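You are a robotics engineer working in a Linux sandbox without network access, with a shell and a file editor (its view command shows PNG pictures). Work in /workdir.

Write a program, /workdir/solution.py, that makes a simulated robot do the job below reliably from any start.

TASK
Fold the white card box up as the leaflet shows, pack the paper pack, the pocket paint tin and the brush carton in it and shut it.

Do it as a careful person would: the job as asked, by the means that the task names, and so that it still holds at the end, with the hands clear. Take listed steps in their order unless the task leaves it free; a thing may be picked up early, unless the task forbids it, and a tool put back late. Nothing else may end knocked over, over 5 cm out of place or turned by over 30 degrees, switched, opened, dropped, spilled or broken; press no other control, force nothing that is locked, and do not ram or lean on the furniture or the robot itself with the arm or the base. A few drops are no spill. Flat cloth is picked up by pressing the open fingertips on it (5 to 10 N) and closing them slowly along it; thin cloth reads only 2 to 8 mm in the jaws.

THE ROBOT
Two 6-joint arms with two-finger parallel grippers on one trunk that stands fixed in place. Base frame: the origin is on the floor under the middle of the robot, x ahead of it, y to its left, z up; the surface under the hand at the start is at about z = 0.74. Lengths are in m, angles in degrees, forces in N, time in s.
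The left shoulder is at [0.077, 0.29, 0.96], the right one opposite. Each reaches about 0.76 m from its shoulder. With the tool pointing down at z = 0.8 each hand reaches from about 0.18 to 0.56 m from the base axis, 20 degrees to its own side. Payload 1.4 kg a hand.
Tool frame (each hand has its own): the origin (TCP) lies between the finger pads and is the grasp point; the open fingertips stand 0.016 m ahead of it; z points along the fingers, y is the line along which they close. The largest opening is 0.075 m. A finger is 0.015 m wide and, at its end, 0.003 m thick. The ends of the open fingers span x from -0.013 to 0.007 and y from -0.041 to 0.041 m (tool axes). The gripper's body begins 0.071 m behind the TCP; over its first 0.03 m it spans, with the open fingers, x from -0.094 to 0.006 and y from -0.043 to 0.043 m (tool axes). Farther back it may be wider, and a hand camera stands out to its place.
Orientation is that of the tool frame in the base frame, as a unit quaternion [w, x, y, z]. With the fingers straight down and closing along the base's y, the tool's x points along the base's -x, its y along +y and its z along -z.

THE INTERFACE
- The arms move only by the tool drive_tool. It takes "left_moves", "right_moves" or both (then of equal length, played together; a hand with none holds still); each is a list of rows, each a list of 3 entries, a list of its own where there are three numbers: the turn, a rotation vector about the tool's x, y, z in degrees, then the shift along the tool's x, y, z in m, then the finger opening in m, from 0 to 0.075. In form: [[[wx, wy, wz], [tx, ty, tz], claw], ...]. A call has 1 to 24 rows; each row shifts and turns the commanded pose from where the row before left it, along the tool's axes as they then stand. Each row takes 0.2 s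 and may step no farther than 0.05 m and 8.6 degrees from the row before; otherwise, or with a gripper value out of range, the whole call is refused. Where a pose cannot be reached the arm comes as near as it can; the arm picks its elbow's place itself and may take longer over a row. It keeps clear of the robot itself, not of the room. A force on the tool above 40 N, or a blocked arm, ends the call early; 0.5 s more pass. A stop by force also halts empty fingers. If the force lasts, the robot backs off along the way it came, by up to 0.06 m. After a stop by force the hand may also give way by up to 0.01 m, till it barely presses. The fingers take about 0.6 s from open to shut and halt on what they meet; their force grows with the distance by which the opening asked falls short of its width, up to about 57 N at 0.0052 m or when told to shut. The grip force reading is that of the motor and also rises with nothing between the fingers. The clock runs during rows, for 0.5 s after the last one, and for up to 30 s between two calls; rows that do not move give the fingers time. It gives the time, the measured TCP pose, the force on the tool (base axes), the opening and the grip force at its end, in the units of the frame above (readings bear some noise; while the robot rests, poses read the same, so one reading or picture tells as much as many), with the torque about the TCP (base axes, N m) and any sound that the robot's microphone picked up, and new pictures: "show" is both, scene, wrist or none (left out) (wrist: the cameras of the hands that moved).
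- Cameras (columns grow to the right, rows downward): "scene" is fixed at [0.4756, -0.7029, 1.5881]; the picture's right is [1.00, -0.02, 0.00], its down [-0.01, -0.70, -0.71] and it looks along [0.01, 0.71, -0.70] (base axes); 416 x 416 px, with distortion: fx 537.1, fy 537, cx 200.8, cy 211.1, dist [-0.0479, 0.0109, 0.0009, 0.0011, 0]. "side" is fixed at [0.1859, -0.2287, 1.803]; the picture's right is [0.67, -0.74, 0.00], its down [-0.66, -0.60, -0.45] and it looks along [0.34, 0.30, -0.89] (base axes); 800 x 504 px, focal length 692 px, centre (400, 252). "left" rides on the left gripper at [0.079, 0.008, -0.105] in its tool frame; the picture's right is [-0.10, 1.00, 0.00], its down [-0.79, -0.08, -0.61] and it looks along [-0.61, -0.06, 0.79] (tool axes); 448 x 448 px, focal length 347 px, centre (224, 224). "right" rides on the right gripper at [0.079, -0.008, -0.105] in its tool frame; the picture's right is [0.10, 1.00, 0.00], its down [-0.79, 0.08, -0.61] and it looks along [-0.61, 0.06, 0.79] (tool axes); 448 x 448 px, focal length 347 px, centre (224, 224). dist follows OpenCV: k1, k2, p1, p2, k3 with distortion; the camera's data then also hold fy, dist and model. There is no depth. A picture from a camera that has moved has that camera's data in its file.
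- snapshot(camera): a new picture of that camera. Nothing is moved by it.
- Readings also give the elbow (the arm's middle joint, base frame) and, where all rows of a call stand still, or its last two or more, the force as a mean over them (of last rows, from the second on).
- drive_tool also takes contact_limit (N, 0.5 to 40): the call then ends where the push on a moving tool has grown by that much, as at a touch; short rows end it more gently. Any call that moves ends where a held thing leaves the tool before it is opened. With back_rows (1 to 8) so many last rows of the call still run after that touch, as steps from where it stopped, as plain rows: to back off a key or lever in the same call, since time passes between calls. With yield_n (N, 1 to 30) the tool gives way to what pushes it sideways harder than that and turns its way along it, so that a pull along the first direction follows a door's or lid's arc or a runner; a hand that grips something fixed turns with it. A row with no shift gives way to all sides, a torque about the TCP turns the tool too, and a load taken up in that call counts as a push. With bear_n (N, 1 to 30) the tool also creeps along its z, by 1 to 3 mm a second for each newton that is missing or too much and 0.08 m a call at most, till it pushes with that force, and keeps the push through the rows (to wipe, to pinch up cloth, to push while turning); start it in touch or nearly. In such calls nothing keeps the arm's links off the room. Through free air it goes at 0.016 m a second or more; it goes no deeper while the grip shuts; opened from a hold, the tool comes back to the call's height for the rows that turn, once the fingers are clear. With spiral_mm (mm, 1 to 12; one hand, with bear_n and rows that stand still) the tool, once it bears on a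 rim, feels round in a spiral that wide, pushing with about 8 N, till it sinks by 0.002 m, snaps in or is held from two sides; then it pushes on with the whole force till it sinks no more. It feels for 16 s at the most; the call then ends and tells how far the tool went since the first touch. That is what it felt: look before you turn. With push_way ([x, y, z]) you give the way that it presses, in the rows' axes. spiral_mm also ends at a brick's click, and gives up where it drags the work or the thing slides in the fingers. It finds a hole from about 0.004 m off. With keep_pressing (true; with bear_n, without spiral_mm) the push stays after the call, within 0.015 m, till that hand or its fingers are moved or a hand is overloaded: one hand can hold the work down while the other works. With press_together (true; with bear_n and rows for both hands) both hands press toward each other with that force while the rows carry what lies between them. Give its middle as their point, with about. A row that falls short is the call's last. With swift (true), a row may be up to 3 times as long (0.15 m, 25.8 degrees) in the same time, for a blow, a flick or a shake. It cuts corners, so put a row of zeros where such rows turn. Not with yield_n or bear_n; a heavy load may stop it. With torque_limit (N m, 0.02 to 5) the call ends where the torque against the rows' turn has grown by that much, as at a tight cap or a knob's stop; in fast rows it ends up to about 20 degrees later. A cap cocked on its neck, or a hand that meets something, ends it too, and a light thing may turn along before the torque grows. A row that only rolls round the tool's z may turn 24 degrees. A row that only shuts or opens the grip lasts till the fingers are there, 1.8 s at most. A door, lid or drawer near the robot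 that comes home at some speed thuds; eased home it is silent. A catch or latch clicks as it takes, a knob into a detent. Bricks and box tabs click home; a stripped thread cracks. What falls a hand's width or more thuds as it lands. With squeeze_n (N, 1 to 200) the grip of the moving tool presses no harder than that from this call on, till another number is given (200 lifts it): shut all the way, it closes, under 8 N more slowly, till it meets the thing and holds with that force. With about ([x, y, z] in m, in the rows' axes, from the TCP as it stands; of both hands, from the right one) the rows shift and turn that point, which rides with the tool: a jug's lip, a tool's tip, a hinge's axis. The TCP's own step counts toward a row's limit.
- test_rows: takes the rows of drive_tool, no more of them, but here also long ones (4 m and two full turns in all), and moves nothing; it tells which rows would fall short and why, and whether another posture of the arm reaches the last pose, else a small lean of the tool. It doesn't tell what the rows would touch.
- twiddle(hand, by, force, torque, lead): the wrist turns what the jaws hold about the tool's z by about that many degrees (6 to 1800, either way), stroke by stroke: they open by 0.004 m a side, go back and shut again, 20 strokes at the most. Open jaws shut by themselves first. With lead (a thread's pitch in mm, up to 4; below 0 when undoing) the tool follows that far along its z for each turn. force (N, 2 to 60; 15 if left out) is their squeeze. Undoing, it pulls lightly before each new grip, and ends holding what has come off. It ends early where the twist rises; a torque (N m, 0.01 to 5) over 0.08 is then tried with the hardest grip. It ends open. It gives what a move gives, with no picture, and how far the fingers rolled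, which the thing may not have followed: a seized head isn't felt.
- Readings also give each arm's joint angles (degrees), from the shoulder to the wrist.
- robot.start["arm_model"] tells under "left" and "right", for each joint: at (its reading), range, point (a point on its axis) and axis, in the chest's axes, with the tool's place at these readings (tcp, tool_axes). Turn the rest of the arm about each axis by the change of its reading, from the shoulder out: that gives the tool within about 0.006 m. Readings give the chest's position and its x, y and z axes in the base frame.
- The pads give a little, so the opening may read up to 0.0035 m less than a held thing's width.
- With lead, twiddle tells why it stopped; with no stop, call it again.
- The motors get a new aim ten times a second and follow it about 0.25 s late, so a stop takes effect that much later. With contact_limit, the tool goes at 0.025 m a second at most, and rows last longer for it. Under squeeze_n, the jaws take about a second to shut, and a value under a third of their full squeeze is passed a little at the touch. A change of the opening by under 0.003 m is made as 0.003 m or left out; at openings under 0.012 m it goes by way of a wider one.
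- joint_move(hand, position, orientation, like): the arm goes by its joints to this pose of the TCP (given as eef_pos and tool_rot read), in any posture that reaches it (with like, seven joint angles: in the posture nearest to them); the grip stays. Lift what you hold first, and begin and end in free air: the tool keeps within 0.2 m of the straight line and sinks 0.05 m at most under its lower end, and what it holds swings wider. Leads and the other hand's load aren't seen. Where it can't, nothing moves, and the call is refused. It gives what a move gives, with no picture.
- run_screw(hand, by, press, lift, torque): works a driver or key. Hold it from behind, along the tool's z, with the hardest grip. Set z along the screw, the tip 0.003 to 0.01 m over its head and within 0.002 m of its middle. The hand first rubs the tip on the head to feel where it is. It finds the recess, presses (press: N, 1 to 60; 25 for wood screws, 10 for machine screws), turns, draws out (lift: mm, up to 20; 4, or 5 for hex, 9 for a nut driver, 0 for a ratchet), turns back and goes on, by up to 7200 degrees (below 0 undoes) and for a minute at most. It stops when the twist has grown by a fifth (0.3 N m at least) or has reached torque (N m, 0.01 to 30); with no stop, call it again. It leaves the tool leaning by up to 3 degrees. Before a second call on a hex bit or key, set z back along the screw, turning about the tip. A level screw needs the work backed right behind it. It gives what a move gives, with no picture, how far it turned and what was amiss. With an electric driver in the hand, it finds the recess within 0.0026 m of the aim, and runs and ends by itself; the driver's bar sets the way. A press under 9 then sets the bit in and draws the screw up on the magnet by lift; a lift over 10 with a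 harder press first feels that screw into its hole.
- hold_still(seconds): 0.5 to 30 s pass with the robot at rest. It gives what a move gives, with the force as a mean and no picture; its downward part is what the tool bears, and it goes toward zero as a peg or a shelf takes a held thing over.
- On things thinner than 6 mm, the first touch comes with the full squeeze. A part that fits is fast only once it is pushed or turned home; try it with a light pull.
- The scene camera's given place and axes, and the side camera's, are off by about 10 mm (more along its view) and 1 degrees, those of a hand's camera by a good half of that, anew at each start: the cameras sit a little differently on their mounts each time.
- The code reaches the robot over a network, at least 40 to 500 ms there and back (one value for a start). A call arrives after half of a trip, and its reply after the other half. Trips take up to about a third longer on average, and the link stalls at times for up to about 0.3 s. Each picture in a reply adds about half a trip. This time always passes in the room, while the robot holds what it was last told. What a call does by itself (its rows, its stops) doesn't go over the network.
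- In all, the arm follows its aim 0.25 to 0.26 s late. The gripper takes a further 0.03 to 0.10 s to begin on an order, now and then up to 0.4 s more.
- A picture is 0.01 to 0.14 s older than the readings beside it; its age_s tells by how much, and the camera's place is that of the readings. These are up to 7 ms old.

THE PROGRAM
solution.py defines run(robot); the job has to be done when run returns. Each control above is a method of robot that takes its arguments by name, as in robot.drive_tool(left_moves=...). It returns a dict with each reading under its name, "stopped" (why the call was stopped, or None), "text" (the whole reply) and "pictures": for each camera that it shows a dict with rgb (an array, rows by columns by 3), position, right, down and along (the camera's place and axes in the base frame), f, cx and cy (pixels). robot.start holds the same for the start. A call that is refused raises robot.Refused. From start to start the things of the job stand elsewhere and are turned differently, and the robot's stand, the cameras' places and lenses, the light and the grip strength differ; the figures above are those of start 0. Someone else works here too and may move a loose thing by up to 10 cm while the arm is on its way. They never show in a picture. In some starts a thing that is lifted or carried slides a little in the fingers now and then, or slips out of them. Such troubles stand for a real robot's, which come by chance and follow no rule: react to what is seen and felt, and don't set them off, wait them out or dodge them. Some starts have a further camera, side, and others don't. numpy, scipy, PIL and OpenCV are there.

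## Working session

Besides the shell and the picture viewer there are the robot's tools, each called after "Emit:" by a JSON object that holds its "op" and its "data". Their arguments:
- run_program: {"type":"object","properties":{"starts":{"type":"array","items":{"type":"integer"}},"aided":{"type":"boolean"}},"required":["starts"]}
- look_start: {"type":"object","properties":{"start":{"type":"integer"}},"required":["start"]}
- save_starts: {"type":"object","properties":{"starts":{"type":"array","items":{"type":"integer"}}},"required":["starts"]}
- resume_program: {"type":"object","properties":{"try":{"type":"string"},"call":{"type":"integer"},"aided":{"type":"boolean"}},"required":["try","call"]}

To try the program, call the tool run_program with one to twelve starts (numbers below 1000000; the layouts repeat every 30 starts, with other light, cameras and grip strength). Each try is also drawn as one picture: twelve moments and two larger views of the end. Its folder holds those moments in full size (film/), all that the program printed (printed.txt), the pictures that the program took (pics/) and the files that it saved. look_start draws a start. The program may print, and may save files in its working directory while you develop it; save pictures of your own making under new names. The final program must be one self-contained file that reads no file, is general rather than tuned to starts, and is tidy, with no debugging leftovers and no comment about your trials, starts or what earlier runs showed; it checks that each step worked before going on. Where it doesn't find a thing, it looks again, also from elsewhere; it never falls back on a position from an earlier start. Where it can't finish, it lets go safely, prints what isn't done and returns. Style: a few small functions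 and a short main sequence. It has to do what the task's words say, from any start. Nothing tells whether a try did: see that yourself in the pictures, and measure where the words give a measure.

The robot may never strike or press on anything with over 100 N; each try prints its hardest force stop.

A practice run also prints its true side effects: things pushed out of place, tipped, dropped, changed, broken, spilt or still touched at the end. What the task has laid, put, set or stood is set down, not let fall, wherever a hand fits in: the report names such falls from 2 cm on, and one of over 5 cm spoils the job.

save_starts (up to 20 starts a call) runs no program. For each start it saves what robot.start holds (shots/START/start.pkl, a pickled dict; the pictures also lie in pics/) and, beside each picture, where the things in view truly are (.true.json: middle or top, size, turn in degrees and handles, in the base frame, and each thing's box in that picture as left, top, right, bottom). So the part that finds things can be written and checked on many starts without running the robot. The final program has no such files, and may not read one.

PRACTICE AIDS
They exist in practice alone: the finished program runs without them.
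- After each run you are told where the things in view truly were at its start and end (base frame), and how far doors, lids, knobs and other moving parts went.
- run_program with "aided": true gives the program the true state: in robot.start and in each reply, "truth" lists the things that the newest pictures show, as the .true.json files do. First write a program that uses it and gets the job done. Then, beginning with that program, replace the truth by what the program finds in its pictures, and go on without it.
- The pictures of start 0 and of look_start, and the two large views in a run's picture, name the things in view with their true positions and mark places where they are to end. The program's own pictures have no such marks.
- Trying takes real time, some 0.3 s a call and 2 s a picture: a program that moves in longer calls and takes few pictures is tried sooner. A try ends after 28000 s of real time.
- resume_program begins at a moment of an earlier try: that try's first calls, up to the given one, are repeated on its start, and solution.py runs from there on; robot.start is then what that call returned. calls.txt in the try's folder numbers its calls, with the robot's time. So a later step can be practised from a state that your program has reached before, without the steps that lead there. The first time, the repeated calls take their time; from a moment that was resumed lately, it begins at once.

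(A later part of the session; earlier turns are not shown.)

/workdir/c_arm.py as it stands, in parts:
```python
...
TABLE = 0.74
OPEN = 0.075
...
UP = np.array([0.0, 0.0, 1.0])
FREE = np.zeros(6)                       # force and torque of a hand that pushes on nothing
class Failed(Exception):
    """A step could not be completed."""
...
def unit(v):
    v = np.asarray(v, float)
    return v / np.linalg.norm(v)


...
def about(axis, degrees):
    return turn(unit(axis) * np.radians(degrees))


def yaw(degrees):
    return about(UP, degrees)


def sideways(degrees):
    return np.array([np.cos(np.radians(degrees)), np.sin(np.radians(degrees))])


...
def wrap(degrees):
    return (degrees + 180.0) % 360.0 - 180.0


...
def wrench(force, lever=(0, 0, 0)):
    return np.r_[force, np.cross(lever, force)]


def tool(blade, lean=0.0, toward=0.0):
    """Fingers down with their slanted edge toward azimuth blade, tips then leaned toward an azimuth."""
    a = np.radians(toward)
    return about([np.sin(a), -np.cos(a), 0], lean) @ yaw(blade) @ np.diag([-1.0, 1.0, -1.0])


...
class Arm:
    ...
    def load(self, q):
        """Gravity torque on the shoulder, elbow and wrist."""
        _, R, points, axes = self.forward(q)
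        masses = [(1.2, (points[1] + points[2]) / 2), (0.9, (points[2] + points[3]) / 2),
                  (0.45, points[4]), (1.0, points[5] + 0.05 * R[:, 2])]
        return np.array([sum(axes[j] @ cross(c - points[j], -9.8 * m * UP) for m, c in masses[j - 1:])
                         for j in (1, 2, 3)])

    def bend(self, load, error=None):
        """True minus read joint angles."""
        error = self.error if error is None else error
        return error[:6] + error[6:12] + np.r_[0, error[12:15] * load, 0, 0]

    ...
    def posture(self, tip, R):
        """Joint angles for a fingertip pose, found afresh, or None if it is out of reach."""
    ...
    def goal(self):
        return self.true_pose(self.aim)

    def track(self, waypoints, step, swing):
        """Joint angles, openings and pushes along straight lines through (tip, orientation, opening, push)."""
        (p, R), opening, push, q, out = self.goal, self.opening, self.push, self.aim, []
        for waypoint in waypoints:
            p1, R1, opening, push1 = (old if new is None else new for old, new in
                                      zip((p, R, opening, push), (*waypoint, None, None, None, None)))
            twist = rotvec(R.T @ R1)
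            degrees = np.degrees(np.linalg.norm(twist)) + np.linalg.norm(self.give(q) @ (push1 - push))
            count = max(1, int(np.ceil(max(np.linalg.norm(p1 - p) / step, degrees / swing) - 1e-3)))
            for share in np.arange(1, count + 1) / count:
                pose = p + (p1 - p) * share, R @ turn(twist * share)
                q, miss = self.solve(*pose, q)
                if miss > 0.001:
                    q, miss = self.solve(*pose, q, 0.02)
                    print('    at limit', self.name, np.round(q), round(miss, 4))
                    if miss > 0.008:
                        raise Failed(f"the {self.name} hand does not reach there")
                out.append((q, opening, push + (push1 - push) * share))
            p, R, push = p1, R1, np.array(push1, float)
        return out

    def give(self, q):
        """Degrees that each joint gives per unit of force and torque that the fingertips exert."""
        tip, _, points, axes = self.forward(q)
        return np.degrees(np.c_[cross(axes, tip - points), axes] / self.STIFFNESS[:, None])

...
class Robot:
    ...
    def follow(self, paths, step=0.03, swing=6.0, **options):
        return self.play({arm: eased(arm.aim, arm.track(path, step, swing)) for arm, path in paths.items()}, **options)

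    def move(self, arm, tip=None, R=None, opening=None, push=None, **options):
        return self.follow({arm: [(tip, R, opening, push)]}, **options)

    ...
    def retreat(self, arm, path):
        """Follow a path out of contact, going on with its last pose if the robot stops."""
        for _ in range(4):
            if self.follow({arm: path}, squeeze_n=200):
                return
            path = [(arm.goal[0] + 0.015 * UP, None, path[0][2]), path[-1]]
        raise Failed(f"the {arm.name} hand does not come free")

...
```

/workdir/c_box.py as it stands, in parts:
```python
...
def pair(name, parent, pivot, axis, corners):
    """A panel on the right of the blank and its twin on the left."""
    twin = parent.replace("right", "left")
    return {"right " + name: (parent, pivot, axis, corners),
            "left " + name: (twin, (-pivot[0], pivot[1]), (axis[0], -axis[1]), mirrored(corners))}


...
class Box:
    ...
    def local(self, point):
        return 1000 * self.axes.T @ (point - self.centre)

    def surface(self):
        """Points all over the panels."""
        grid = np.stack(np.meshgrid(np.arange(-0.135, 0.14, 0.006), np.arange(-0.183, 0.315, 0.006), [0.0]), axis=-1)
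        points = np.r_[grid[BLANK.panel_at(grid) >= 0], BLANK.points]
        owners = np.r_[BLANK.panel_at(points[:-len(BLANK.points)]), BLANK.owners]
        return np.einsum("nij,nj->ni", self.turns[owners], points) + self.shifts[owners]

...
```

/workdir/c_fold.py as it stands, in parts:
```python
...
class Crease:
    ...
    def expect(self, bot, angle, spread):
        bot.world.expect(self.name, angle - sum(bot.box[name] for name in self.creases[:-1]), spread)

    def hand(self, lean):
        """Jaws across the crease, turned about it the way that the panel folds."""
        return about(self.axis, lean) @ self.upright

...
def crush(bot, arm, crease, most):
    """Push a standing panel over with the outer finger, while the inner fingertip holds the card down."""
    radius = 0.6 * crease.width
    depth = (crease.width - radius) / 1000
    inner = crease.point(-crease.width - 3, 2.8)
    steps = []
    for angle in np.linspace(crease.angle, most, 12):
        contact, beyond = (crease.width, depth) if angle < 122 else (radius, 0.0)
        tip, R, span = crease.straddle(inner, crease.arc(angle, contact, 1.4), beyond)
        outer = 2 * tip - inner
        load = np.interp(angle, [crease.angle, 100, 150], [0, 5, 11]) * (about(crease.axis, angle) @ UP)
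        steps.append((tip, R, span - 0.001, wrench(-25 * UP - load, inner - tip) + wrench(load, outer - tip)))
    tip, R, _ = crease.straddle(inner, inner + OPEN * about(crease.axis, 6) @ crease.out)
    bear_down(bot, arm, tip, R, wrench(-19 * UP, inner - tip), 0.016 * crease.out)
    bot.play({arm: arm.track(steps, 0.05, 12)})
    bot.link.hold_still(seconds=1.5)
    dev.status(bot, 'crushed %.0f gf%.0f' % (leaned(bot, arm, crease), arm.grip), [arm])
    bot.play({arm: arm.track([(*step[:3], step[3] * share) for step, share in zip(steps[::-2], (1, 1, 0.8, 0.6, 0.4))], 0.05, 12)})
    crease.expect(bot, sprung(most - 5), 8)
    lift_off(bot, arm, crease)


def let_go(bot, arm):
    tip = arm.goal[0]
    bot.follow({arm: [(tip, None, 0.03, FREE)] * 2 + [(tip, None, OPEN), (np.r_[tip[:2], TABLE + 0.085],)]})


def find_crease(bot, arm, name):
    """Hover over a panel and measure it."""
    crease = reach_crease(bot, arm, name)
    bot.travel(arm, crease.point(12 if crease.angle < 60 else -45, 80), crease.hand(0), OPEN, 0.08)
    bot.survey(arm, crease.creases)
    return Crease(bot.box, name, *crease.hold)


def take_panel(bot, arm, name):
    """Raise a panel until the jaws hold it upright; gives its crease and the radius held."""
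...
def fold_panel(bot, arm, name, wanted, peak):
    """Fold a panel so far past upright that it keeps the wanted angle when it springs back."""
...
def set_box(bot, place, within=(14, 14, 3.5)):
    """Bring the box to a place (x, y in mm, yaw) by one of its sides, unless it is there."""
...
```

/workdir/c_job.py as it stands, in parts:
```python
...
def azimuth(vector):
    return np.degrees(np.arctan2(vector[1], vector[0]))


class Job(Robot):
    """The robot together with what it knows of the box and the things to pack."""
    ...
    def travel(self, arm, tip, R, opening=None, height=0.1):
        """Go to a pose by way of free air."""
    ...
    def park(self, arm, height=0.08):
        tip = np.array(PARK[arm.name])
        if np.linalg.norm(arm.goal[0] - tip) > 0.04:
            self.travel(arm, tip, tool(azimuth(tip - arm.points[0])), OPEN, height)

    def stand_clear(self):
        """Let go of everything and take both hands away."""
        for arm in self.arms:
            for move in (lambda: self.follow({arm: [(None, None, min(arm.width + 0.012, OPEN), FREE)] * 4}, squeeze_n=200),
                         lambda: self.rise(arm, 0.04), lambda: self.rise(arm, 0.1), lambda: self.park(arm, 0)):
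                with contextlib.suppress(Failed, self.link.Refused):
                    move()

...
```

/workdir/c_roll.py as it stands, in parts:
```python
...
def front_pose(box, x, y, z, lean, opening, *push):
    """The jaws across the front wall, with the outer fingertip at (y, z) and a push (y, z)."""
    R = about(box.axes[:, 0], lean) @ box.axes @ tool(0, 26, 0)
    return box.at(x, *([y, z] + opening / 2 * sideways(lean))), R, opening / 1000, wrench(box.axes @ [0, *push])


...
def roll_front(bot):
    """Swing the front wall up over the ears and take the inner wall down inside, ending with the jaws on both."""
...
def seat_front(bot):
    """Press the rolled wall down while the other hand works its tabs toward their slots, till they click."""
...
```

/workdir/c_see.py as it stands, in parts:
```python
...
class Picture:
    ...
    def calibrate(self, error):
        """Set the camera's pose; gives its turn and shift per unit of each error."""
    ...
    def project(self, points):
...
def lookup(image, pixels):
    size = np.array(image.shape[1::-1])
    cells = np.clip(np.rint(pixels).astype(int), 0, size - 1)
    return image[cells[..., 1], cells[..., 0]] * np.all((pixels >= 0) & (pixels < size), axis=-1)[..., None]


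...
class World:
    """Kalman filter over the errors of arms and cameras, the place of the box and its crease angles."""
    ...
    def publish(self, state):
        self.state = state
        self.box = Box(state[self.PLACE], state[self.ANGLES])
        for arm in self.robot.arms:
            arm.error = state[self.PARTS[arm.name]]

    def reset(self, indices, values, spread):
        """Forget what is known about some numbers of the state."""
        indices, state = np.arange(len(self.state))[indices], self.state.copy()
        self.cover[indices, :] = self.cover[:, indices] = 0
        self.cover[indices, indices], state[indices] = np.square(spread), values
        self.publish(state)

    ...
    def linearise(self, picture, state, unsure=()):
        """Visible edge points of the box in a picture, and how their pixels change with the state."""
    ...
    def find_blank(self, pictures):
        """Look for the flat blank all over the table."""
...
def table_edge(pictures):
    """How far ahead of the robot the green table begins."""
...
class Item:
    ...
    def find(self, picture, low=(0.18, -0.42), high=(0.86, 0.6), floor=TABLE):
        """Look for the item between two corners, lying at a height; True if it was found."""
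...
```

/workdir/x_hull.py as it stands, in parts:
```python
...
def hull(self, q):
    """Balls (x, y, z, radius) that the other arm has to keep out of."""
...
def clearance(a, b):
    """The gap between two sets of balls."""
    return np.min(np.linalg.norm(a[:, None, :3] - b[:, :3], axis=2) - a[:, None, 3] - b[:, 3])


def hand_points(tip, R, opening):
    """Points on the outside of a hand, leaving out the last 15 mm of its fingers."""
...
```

```bash
cd /workdir && cat > c_item.py <<'EOF'
from c_roll import *

# ---------------------------------------------------------------- the things to pack

GRASP, HOVER = 0.003, 0.078              # heights of the fingertips when they take a thing, and when they look at it
LOOKOUTS = [("right", (0.42, -0.14), 15), ("right", (0.31, -0.2), 0), ("right", (0.58, -0.14), 35), ("right", (0.48, -0.32), 20),
            ("left", (0.42, 0.17), 10), ("left", (0.46, 0.06), 20)]


def above(point, height):
    return np.r_[point[:2], TABLE + height]


def grasp(arm, item, leans):
    """Turn and lean at which a hand reaches an item with its jaws across it, or None."""
    ahead = azimuth(item.centre - arm.points[0])
    blade = ahead + wrap(2 * (item.yaw - ahead)) / 2
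    for lean in (-12,) if item.centre[0] < 0.29 else leans:
        R = tool(blade, lean, blade)
        if all(arm.posture(above(item.centre, height), R) is not None for height in (0, HOVER)):
            return R, lean
    return None


def towing(arm, item):
    """A point on the near end of a far item's top, and a turn at which the leaning hand reaches it."""
    along = yaw(item.yaw)[:, 0]
    point = above(item.centre - along * np.clip(0.1 * along @ (item.centre - arm.points[0]), -0.025, 0.025), item.size[2])
    ahead = azimuth(point - arm.points[0])
    for lean in range(20, 70, 8):
        R = tool(ahead - 90, lean, ahead)
        if arm.posture(point + 0.01 * R[:, 2], R) is not None:
            return point, R
    raise Failed(f"the {item.name} is out of reach")


def sightings(bot, item):
    """Look for an item from ever more places, pausing whenever there is a place to try."""
    if item.centre is not None:
        yield
    bot.stand_clear()
    for name in bot.fixed:
        if item.find(bot.picture(name)):
            yield
    for name, point, lean in LOOKOUTS:
        arm, other = bot.arms if name == "left" else bot.arms[::-1]
        ahead = azimuth(point - arm.points[0][:2])
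        bot.park(other)
        bot.travel(arm, above(point, 0.17), tool(ahead, lean, ahead), OPEN, HOVER)
        if item.find(bot.picture(name)):
            yield


def find_item(bot, item, arms):
    """Hover right over an item; gives the hand and its grasp, which is None if the item has to be towed."""
    for _ in sightings(bot, item):
        for _ in range(4):
            holds = [(arm, grasp(arm, item, (0, 15, 30) if arm is bot.right else (0,))) for arm in arms]
            arm, hold = next((pair for pair in holds if pair[1]), holds[-1])
            bot.park(bot.left if arm is bot.right else bot.right)
            if hold:
                bot.travel(arm, above(item.centre, HOVER), hold[0], OPEN, HOVER)
            else:
                point, R = towing(arm, item)
                bot.travel(arm, point - 0.09 * R[:, 2], R, OPEN, HOVER)
            centre, angle = item.centre, item.yaw
            found = item.find(bot.picture(arm.name), centre - 0.17, centre + 0.17)
            dev.item(bot, item, found)
            if not found:
                break
            if np.linalg.norm(item.centre - centre) < 0.008 and abs(wrap(2 * (item.yaw - angle))) < 8:
                return arm, hold and (yaw(wrap(2 * (item.yaw - angle)) / 2) @ hold[0], hold[1])
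    item.centre = None
    raise Failed(f"the {item.name} is not to be seen")


def room(bot, item, points):
    """How far some points are from the box and from the other items."""
    others = [other.corners() for other in bot.items if other is not item and other.centre is not None]
    taken = np.concatenate([bot.box.surface()[::3], *others, *[(corners + corners[::-1][[3, 2, 1, 0, 7, 6, 5, 4]]) / 2 for corners in others]])
    return np.linalg.norm(np.array(points)[:, None, :2] - taken[:, :2], axis=2).min()


def tow(bot, arm, item):
    """Draw an item nearer with the shut fingertips on its top."""
    point, R = towing(arm, item)
    out = (item.centre - arm.points[0]) * [1, 1, 0]
    length = np.clip(np.linalg.norm(out) - 0.46, 0.05, 0.2)
    ways = [length * yaw(angle)[:, 0] for angle in (180, 165, 195, 150, 210, 135, 225, 245, 265)]
    ways = [way for way in ways if (item.centre + way)[0] > 0.38 and np.linalg.norm(out + way) < np.linalg.norm(out) - 0.3 * length]
    way = max(ways or [-length * unit(out)],
              key=lambda way: min(room(bot, item, np.linspace(item.centre + 0.4 * way, item.centre + way, 6)), 0.06))
    bot.follow({arm: [(point - 0.09 * R[:, 2], R, 0.0)] * 3 + [(point - 0.015 * R[:, 2],)]}, step=0.02)
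    bot.follow({arm: [(point,), (point, R, None, wrench(-6 * UP))]}, step=0.006)
    dev.status(bot, 'on item', [arm])
    if arm.pose[0][2] > TABLE + 0.007:
        bot.move(arm, point + way, push=wrench(2 * unit(way) - 6 * UP), step=0.012)
    dev.status(bot, 'towed', [arm])
    item.centre = item.centre + (arm.pose[0] - point) * [1, 1, 0]
    bot.retreat(arm, [(None, None, None, FREE), (above(arm.goal[0], 0.035),), (above(arm.goal[0] - 0.04 * R[:, 2], HOVER),)])


def pick(bot, arm, item, R):
    """Take an item gently across its width; False if the jaws do not hold it."""
    opening = min(item.size[1] + 0.022, OPEN)
    bot.follow({arm: [(above(item.centre, HOVER), R, opening), (above(item.centre, GRASP),)]}, step=0.015)
    if arm.pose[0][2] < TABLE + 0.012:
        bot.follow({arm: [(None, None, 0.0)] * 7}, squeeze_n=10)
    dev.status(bot, 'picked gf%.0f' % arm.grip, [arm])
    if -0.011 < arm.width - item.size[1] < 0.004:
        return True
    bot.retreat(arm, [(None, None, opening)] * 4 + [(above(item.centre, HOVER),)])
    return False


def set_down(bot, arm, item, tip, R):
    """Carry the held item low over the table, set it down and let go."""
    height = max(arm.goal[0][2] - TABLE, 0.036)
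    if bot.follow({arm: [(above(arm.goal[0], height),), (above(tip, height), R)]}, step=0.02, holding=True):
        bot.move(arm, tip, step=0.01, holding=True)
    dev.status(bot, 'set down', [arm])
    release(bot, arm, item)


def release(bot, arm, item):
    tip, R = arm.pose
    item.centre, item.yaw = above(tip, item.size[2] / 2), azimuth(R[:, 0])
    bot.follow({arm: [(None, None, item.size[1] + 0.007)] * 5})
    bot.retreat(arm, [(above(arm.goal[0], 0.025),)] * int(tip[2] < TABLE + 0.02) + [(above(arm.goal[0], HOVER),)])


def stow(bot, arm, item):
    """Set the held item into its place in the box, or back where it was if the box is not there."""
    def slot(height):
        return bot.box.at(*item.slot[:2], 1000 * height), bot.box.axes @ tool(item.slot[2])

    start = arm.goal
    try:
        if not bot.follow({arm: [(above(start[0], HOVER),), slot(HOVER)]}, step=0.02, holding=True):
            return release(bot, arm, item)
        bot.survey(arm)
        (tip, R), slid = arm.pose, 0.0
        if item.find(bot.picture(arm.name), tip - 0.1, tip + 0.1, tip[2] - GRASP):
            slid = (item.centre - tip) @ R[:, 0]
        dev.status(bot, 'slid %.0f misfit %.0f' % (1000 * slid, 1000 * item.misfit), [arm])
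        tip, R = slot(GRASP + CARD - 0.001)
        set_down(bot, arm, item, tip - slid * R[:, 0], R)
    except Failed:
        set_down(bot, arm, item, *start)
        raise


def shift(bot, item, arms, spots, done):
    """Move an item until it is where it is wanted: the right hand to a free spot, the left hand into the box."""
    for _ in range(10):
        arm, hold = find_item(bot, item, arms)
        if done():
            return
        if not hold:
            tow(bot, arm, item)
        elif not pick(bot, arm, item, hold[0]):
            continue
        elif arm is bot.left:
            stow(bot, arm, item)
        else:
            spot = max(spots, key=lambda spot: min(room(bot, item, [spot]), 0.075))
            set_down(bot, arm, item, above(spot, GRASP - 0.001), tool(spot[2], hold[1], spot[2]))
    raise Failed(f"the {item.name} does not get to its place")


def make_room(bot):
    """Take the items off the part of the table where the box is to be folded."""
    def clear(item):
        return item.corners()[:, 1].max() < bot.place[1] / 1000 - 0.225 or item.corners()[:, 0].min() > 0.59

    spots = [(x, y, 0) for y in (-0.1, -0.14, -0.18, -0.22, -0.3) for x in (0.5, 0.45, 0.4)]
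    for item in bot.items:
        if item.centre is None:
            next(sightings(bot, item), None)
    for item in sorted(bot.items, key=lambda item: 0 if item.centre is None else item.centre[0]):
        if item.centre is None or not clear(item):
            shift(bot, item, [bot.right], spots, lambda: clear(item))
    bot.park(bot.right)


def pack(bot, item):
    """Bring an item in front of the box with the right hand, and into it with the left."""
    def inside():
        corners = np.array([bot.box.local(corner) for corner in item.corners()])
        return np.all(np.abs(corners[:, :2] - [0, 5]) < [81, 71])

    shift(bot, item, bot.arms, [(0.4, 0.02, 0), (0.39, -0.01, 0), (0.44, 0.03, 0)], inside)
EOF
cat > c_lid.py <<'EOF'
from c_item import *

# ---------------------------------------------------------------- the lid


def lid_point(angle, along, inward=0.0):
    """Place (y, z) of a point along the lid and inward of it, when the lid has swung up by an angle."""
    back = min(0.87 * angle, 90)
    return [76.5, 1.4] + 50 * sideways(back) + along * sideways(angle) + inward * sideways(angle + 90)


def lid_pose(box, angle, along, lean, opening, ahead=0, down=0, finger=1):
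    """The rear fingertip (or the front one, -1) on the outside of the lid, pushing ahead and down."""
    middle = lid_point(angle, along, -2) + finger * opening / 2 * sideways(180 - lean)
    return (box.at(20, *middle), about(box.axes[:, 0], -lean) @ box.axes @ tool(0, 15, 0), opening / 1000,
            wrench(box.axes @ [0, -ahead, -down]))


def corner_pose(box, angle, flap, *push):
    """One fingertip on the lid and the other on its flap, which they fold to an angle."""
    span = 28 * sideways(angle) + 24 * sideways(angle + flap) + 2 * sideways(angle + 90) - 1.4 * sideways(angle + flap + 90)
    return lid_pose(box, angle, 115, wrap(180 - azimuth(span)), np.linalg.norm(span), *push)


def notch_pose(box, angle, gap=0, ahead=0, down=3):
    """One fingertip behind the back wall, pushing ahead, and the other pressing down on the lid."""
    rear, front = np.array([78 + gap, 40]), lid_point(angle, 52, -2)
    lever = box.axes @ [0, *(front - rear)] / 2000
    return (box.at(20, *(front + rear) / 2), about(box.axes[:, 0], azimuth(rear - front)) @ box.axes @ tool(0, 15, 0),
            2 * np.linalg.norm(lever),
            wrench(-ahead * box.axes[:, 1], -lever) + wrench(box.axes @ [0, *down * sideways(angle + 90)], lever))


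def tuck_pose(box, angle, flap, off=0):
    """The shut fingertips on the outside of the flap, pushing it in."""
    inward = sideways(angle + flap + 90)
    y, z = lid_point(angle, 143) + 27 * sideways(angle + flap) - (2 + off) * inward
    return front_pose(box, 10, y, z, 50, 0, *0.1 * (flap - 55) * (off == 0) * inward)


def clamp_pose(box, y, z, lean, opening, down=0):
    """The jaws across the left end of the front wall, where the wrist is out of the lid's way."""
    return box.at(-58, y, z), about(box.axes[:, 0], lean) @ box.axes @ tool(0, 32, 0), opening / 1000, wrench(-down * UP)


def clamp(bot):
    """Hold the box by its front wall with the right hand."""
    arm = bot.right
    bot.park(bot.left)
    bot.travel(arm, *clamp_pose(bot.box, -73, 80, 0, 75)[:3], 0.08)
    bot.survey(arm)
    bot.follow({arm: [clamp_pose(bot.box, -75, z, 0, 30) for z in (80, 80, 26)]}, step=0.012)
    bot.follow({arm: [clamp_pose(bot.box, -73, 26, 0, 0, down) for down in (0, 0, 0, 8)]})
    dev.status(bot, 'clamp', [arm])
    if not 0.005 < arm.width < 0.016:
        raise Failed("the front wall was missed")


def fold_lid(bot):
    """Fold the wings square, and the flap only so far that its spring will hold the lid shut."""
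    arm = bot.left
    clamp(bot)
    for name in ("left wing", "right wing"):
        fold_panel(bot, arm, name, 87, 155)
    for _ in range(3):
        if find_crease(bot, arm, "flap").angle > 52:
            return bot.stand_clear()
        bend(bot, arm, *take_panel(bot, arm, "flap"), 108)
        let_go(bot, arm)
    raise Failed("the flap does not stay folded")


def lift_lid(bot):
    """Draw the lid up by a wing, so that it stays clear of the table."""
    arm = bot.left

    def pose(angle, opening, higher=0):
        R = about(bot.box.axes[:, 0], angle - 10) @ bot.box.axes @ tool(-90)
        return bot.box.at(82.1, *lid_point(angle, 105, 20 + higher)), R, opening

    bot.travel(arm, *pose(0, 0.05, 60), 0.08)
    bot.survey(arm)
    bot.follow({arm: [pose(0, 0.04, 60), pose(0, 0.04)] + [pose(0, 0.0)] * 4}, step=0.015)
    dev.status(bot, 'pinched', [arm])
    if arm.width < 0.001:
        raise Failed("the wing was missed")
    bot.follow({arm: [pose(angle, 0.0) for angle in np.linspace(0, 55, 12)] + [()] * 5}, step=0.015)
    dev.status(bot, 'lifted', [arm])
    bot.follow({arm: [pose(angle, 0.0) for angle in np.linspace(55, 17, 8)] + [pose(17, 0.04)] * 3 + [pose(17, 0.04, 50)]},
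               step=0.015)
    bot.world.expect("back", 15, 4)


def raise_lid(bot):
    """Swing the lid up from behind, until the left hand holds the box down by it and the right one can leave."""
    left, right = bot.arms
    clamp(bot)
    if bot.box["back"] + bot.box["lid"] < 9:
        lift_lid(bot)
    box = bot.box
    bot.travel(left, *lid_pose(box, 8, 205, 25, 75)[:3], 0.125)
    keys = [(7, 190, 32, 75), (7, 160, 42, 75), (10, 128, 45, 75), (28, 124, 45, 75), (45, 120, 45, 75), (68, 117, 45, 75, 1),
            (90, 115, 45, 75, 1.5), (102, 115, 45, 75, 1.5)]
    bot.follow({left: [lid_pose(box, *key) for key in keys]}, step=0.012)
    bot.follow({left: [corner_pose(box, 102, 56, 1.5, 0), corner_pose(box, 102, 76, 0, 3.5)]}, step=0.008)
    dev.status(bot, 'corner', [left]); dev.lid_state(bot)
    keys = [(-73, 26, 0, 22)] * 3 + [(-77, 65, 15, 22), (-150, 75, 35, 22), (-200, 100, 45, 0)]
    bot.follow({right: [clamp_pose(box, *key) for key in keys]}, step=0.01)


def lid_angle(box, picture):
    """How far the lid has swung, from where the bright flap ends against the dark inside."""
    angles = np.arange(137, 164, 0.5)
    edges = [[box.at(x, *lid_point(angle, 143) + 41.4 * sideways(angle + 60)) for x in range(-30, 30, 5)] for angle in angles]
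    light = lookup(picture.white[..., None], picture.project(np.array(edges))).mean((1, 2))
    drops = light[:-2] - light[2:]
    dev.say('lid', angles[1 + drops.argmax()], drops.max())
    if drops.max() < 0.3:
        raise Failed("the flap is not to be seen")
    return angles[1 + drops.argmax()]


def tuck(bot):
    """Lower the lid with the left hand, which also backs the box, while the right one steers the flap in."""
    (left, right), box = bot.arms, bot.box
    keys = [(135, 115, 22, 50, 0, 2), (145, 110, 42, 75, 0, 2), (145, 55, 42, 75, 0, 2.5), (142, 125, 32, 75, 0, 2.5, -1),
            (142, 58, 32, 75, 0, 2.5, -1)]
    bot.follow({left: [corner_pose(box, 115, 76, 0, 3), corner_pose(box, 125, 76, 0, 2.5)] + [lid_pose(box, *key) for key in keys]
                + [notch_pose(box, 150, 16), notch_pose(box, 150)]}, step=0.008)
    bot.follow({right: [front_pose(box, 10, -120, 120, 50, 0, 0, 0)]}, step=0.015)
    dev.status(bot, 'notch', bot.arms); dev.lid_state(bot); dev.save(bot)
    angle = lid_angle(box, bot.picture("right"))
    bot.follow({right: [tuck_pose(box, angle, 60, off) for off in (25, 10)]}, step=0.015)
    for angle, flap in ((angle + 1, 68), (max(angle, 155), 85), (158, 98), (160, 103)):
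        backing = notch_pose(box, angle, 0, 0.04 * (flap - 55))[3]
        bot.follow({right: [tuck_pose(box, angle, flap)], left: [(None, None, None, backing)]}, step=0.006, swing=3)
        dev.status(bot, 'push', bot.arms)
    bot.follow({left: [notch_pose(box, angle, 0, 2, down) for angle, down in ((160, 5), (163, 6), (166, 7), (170, 9), (175, 11))],
                right: [tuck_pose(box, 162, 103)]}, step=0.006, swing=2)
    dev.status(bot, 'down', bot.arms); dev.lid_state(bot)
    bot.follow({right: [front_pose(box, 10, y, z, 50, 0, 0, 0) for y, z in ((-72, 70), (-120, 100))]}, step=0.008, swing=3)
    bot.follow({left: [notch_pose(box, 180, 2, 0, 14)] * 3}, step=0.006, swing=3)
    dev.status(bot, 'pressed', bot.arms)
    bot.follow({left: [notch_pose(box, 180, 8, 0, 0), notch_pose(box, 165, 16, 0, 0)]}, step=0.008)


def shut(bot):
    raise_lid(bot)
    tuck(bot)
    for name, angle in (("back", 90), ("lid", 91), ("flap", 89), ("left back ear", 90), ("right back ear", 90)):
        bot.world.expect(name, angle, 1.5)
    bot.survey(bot.right, ("lid",))
    bot.follow({bot.left: [(bot.box.at(20, 110, 100),), (bot.box.at(20, 160, 120),)]}, step=0.01)
    bot.stand_clear()
    dev.lid_state(bot)
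EOF
cat > c_main.py <<'EOF'
from c_lid import *

# ---------------------------------------------------------------- the job


def begin(bot):
    """Find the blank, and choose where on the table to work on it."""
    bot.stand_clear()
    pictures = [bot.picture(name) for name in bot.fixed]
    if not bot.world.find_blank(pictures):
        raise Failed("the blank is not to be seen")
    bot.calibrate(bot.left, bot.box.at(0, 30))
    for picture in pictures:
        picture.calibrate(bot.world.state[World.PARTS[picture.name]])
    bot.place = np.array([np.clip(1000 * table_edge(pictures) + 82, 400, 425), 200, -1])
    dev.say('edge', table_edge(pictures), bot.place)


def clear_table(bot):
    set_box(bot, [bot.place[0], np.clip(1000 * bot.box.centre[1] + 30, bot.place[1], 290), 0], (20, 40, 6))
    bot.park(bot.left)
    bot.calibrate(bot.right, bot.box.at(0, -130))
    make_room(bot)


def fold_front(bot):
    roll_front(bot)
    seat_front(bot)


def attempt(bot, step, *arguments):
    """Do a step, starting it afresh if it fails; False if it cannot be done."""
    for again in range(3):
        try:
            if again and bot.place is not None:
                bot.survey(None)
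            if step not in (begin, clear_table):
                set_box(bot, bot.place)
            step(bot, *arguments)
            return True
        except (Failed, bot.link.Refused) as trouble:
            print("Trouble:", trouble)
            bot.stand_clear()
    return False


def run(robot):
    robot = dev.Link(robot)
    bot = Job(robot)
    steps = [("find the blank", begin), ("make room for folding", clear_table),
             *[(f"fold the {name}", fold_panel, bot.left, name, 78, 145) for name in ("right side", "left side")],
             *[(f"fold the {name} ear", fold_ear, f"{name} ear", angle)
               for name, angle in (("left back", 92), ("right back", 92), ("right front", 86), ("left front", 86))],
             ("crease the inner wall", fold_inner), ("roll in the front wall", fold_front), ("fold the wings and flap", fold_lid),
             *[(f"pack the {item.name}", pack, item) for item in bot.items], ("shut the box", shut)]
    steps = dev.resume(bot, steps)
    for done, (_, *step) in enumerate(steps):
        dev.stage(bot, _)
        if not attempt(bot, *step):
            print("Not done:", ", ".join(name for name, *_ in steps[done:]))
            return
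    print("The box is folded, packed and shut.")
EOF
cat > dev.py <<'EOF'
"""Development hooks; every line that mentions dev is stripped from the final program."""
import pickle, os, sys, time, numpy as np, cv2
np.set_printoptions(precision=3,suppress=True,linewidth=200)
SHORT={'left side':'L','right side':'R','left back ear':'LB','right back ear':'RB','left front ear':'LF','right front ear':'RF','back wall':'back','front wall':'front','wall top':'top','inner wall':'inner','lid':'lid','lid flap':'flap','left lid wing':'LW','right lid wing':'RW','pocket paint tin':'paint tin'}
KEY={'left side':'L','right side':'R','left back ear':'LB','right back ear':'RB','left front ear':'LF','right front ear':'RF','left wing':'LW','right wing':'RW'}
RESUME=None;UNTIL=None;NOSIDE=False;note='';T0=time.time()
START=int(os.getcwd().split('start')[-1]) if 'start' in os.getcwd() else -1
class Link:
    def __init__(s,robot,n=0):
        s.r=robot;s.start=robot.start;s.Refused=robot.Refused;s.n=n;s.truth={};s.seen={};s.note(robot.start)
        if NOSIDE: s.start['pictures'].pop('side',None)
        if START>=0: sys.stdout=open('log.txt','w',buffering=1)
    def note(s,r):
        for t in r.get('truth') or []:
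            k=t['name'].replace('white card box ','');k=SHORT.get(k,k);s.truth[k]=t;s.seen[k]=s.n
    def __getattr__(s,name):
        def call(**kw):
            s.n+=1;r=getattr(s.r,name)(**kw);s.note(r)
            if r['stopped']: print('  STOP',s.n,r['stopped'][:110])
            for l in r['text'].split('\n'):
                if any(w in l for w in('short','sound','heard','click','thud','out of reach')): print('  !',s.n,l[:200])
            return r
        return call
    def angles(s):
        old=s.__dict__.setdefault('old',{});new={k:t['now'] for k,t in s.truth.items() if 'now' in t and abs(t['now']-old.get(k,0))>2.5};old.update(new)
        return ' '.join('%s=%.0f'%x for x in new.items())
def say(*a): print('  ',*a)
def draw(w,p):
    px,n,free,_,_=w.linearise(p,w.state);im=p.rgb[...,::-1].copy()
    for u,k,f in zip(px,n,free):
        cv2.line(im,tuple(np.rint(u*16).astype(int)),tuple(np.rint((u+2*k)*16).astype(int)),(0,0,255) if f else (255,0,0),1,cv2.LINE_AA,4)
    return im
def save(bot):
    w=bot.world
    pickle.dump(([a.__dict__ for a in bot.arms],{k:v for k,v in bot.__dict__.items() if k not in('link','left','right','arms','reply','world','items')},[i.__dict__ for i in bot.items],bot.link.truth,w.state,w.cover),open(f'state_{bot.link.n}.pkl','wb'));print('saved at',bot.link.n)
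def restore(bot,run,n):
    A,extra,I,truth,x,P=pickle.load(open(f'/workdir/runs/{run}/state_{n}.pkl','rb'))
    for a,d in zip(bot.arms,A): a.__dict__.update(d)
    for a,d in zip(bot.items,I): a.centre,a.yaw=d['centre'],d['yaw']
    bot.__dict__.update(extra);bot.world.cover=P;bot.world.publish(x)
    bot.link.n=n;bot.link.seen={**{k:0 for k in truth},**{k:n for k in bot.link.truth}};bot.link.truth={**truth,**bot.link.truth};bot.link.angles()
def resume(bot,steps):
    names=[s[0] for s in steps]
    if UNTIL: steps=steps[:[UNTIL in n for n in names].index(True)+1]+[('stop',lambda bot:None)]
    if RESUME:
        restore(bot,*RESUME);steps=steps[names.index(bot.stage):]
    return steps
def stage(bot,name):
    bot.stage=name;print('==',name,'t=%.0f real=%.0f'%(bot.reply.get('time',0),time.time()-T0),end=' ');save(bot)
def felt(a):
    G=a.give(a.q)[:,:3];e=getattr(a,'sent',a.q)-a.q;W=1/np.array([0.35,1.25,0.8,0.55,0.7,0.6])
    return np.linalg.lstsq(G*W[:,None],e*W,rcond=None)[0]
def error(bot):
    c=bot.box.centre;x=bot.link.truth.get('white card box')
    return '' if not x else '| %.0f %.0f %.0f t%s'%(1000*(x['centre'][0]-c[0]),1000*(x['centre'][1]-c[1]),(x['yaw']-bot.box.yaw+180)%360-180,x['tilt'])
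def status(bot,t='',arms=None):
    L=bot.link;c,B=bot.box.centre,bot.box.axes
    i=lambda v:','.join('%.0f'%k for k in v)
    f=lambda a:'%s(%s)F(%s)g%.0f'%(a.name[0],i(1000*B.T@(a.pose[0]-c)),i(B.T@felt(a)),1000*a.width)
    print(L.n,t,*[f(a) for a in arms or []],L.angles(),error(bot))
def true_angle(bot,n): return bot.link.truth.get(KEY.get(n,n),{}).get('now',np.nan)
def leaned(bot,a,c):
    z=a.pose[1][:,2];return np.degrees(np.arctan2(z@c.out,-z[2]))
def prised(bot,arm,crease):
    print('  prise',note,'lean %.0f g%.0f/%.0f gf%.0f'%(leaned(bot,arm,crease),1000*arm.width,1000*arm.opening,arm.grip),[true_angle(bot,n) for n in crease.creases],'guess %.0f'%bot.box[crease.name])
def check(bot,pictures,names,shares):
    from c_box import NAMES
    w=bot.world
    print(bot.link.n,'see',*['%s %.0f/%.0f'%(KEY.get(n,n),bot.box[n],true_angle(bot,n)) for n in names],'at %.0f %.0f %.0f'%tuple(w.state[w.PLACE]),np.round(shares,1) if min(shares)<0.6 else '',error(bot))
    for p in pictures: cv2.imwrite('see_%03d_%s.jpg'%(bot.link.n,p.name),draw(w,p))
    pickle.dump((pictures,w.state,w.cover,names,[true_angle(bot,n) for n in NAMES]),open('see_%03d.pkl'%bot.link.n,'wb'))
def item(bot,it,found):
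    t=bot.link.truth.get(it.name)
    print(bot.link.n,it.name,'found' if found else 'NOT FOUND','%.0f %.0f %.0f misfit %.0f'%(*1000*it.centre[:2],it.yaw,1000*it.misfit),'' if not t else '| %.0f %.0f %.0f z%.0f t%s'%(*1000*(t['centre']-it.centre)[:2],(t['yaw']-it.yaw+90)%180-90,1000*t['centre'][2]-740,t['tilt']))
def lid_state(bot):
    L=bot.link
    if 'white card box' in L.truth: print('     ',*['%s%s %.0f'%(k,'' if L.seen[k]>=L.n-1 else '?',L.truth[k]['now']) for k in('back','lid','flap','LW','RW') if k in L.truth])
EOF
sed -i "s/% (leaned(bot/% (dev.leaned(bot/" c_fold.py
sed -i "s/                    print('    at limit'/                    dev.say('at limit'/" c_arm.py
cat > t_dry.py <<'EOF'
"""ideal dry run: reach, arm clearance and body guard"""
import sys,pickle,io,contextlib as C
import c_main as M,c_fold,c_lid,c_item,c_roll,dev
from c_main import *
from x_hull import hull,clearance,hand_points
for n in('status','check','prised','item','lid_state','save'): setattr(dev,n,lambda *a,**k:None)
LOG=[];dev.say=lambda *a:LOG.append('limit %s %s'%(a[1],a[3])) if a[0]=='at limit' and a[3]>0.002 else None
class L:
    start=pickle.load(open('shots/18/start.pkl','rb'));Refused=KeyError
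    def hold_still(s,**k):pass
class Dry(Job):
    def play(s,tracks,holding=False,**o):
        for k in range(max(map(len,tracks.values()))):
            for a,t in tracks.items():
                a.aim,a.opening,a.push=t[min(k,len(t)-1)];a.q=a.aim;a.width=max(a.opening,s.thick if a is s.left else s.thick+0.005*(s.thick<0.01))
            s.rows+=1
            if k%3: continue
            s.gap=min(s.gap,clearance(*[hull(a,a.q) for a in s.arms]))
            for a in tracks:
                p=hand_points(*a.pose,a.opening);p=p[p[:,2]<0.85]
                if len(p): s.near=min(s.near,p[:,0].min())
        return True
    def survey(s,arm,names=()):
        for n in names:
            if n!='top' and s.box[n]<25: s.world.expect(n,s.box[n]+15*(s.box[n]>2))
    def picture(s,n): return None
c_lid.lid_angle=lambda *a:152
def trial(place,verbose=True):
    bot=Dry(L());bot.place=np.array(place,float);bot.thick=0.003;bot.clicks=2;bot.rows=0;bot.gap=bot.near=9
    bot.world.reset(World.PLACE,place,1);bot.stand_clear();out=[]
    steps=[*[(n[0]+'S',fold_panel,bot.left,n,78,145) for n in("right side","left side")],*[(n[0]+n.split()[1][0]+'E',fold_ear,f"{n} ear",a) for n,a in(("left back",92),("right back",92),("right front",86),("left front",86))],("inner",fold_inner),("roll",fold_front),("lid",fold_lid),("shut",shut)]
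    for name,f,*a in steps:
        bot.gap=bot.near=9;LOG.clear();e=''
        try: f(bot,*a)
        except Failed as x:
            import traceback;e='FAIL '+str(x)+' @'+'>'.join(t.name for t in traceback.extract_tb(x.__traceback__)[1:4]);bot.stand_clear()
        if e or LOG or bot.gap<0.022 or bot.near<0.18: out.append('%s[%s gap%.0f x%.0f %s]'%(name,e,1000*bot.gap,1000*bot.near,max(LOG,default='')))
    print(place,bot.rows,*out,flush=True)
if __name__=='__main__':
    for a in sys.argv[1:]: trial(eval(a))
EOF
time python3 t_dry.py 400,200,-1 425,200,-1
```

```text
(400, 200, -1) 2378 rfE[ gap15 x218 ] lfE[ gap19 x262 ] roll[ gap-5 x218 ]
(425, 200, -1) 2391 rfE[ gap15 x243 ] lfE[ gap20 x287 ] roll[ gap-5 x243 ]
real	0m7.745s
user	0m7.786s
sys	0m0.064s
```

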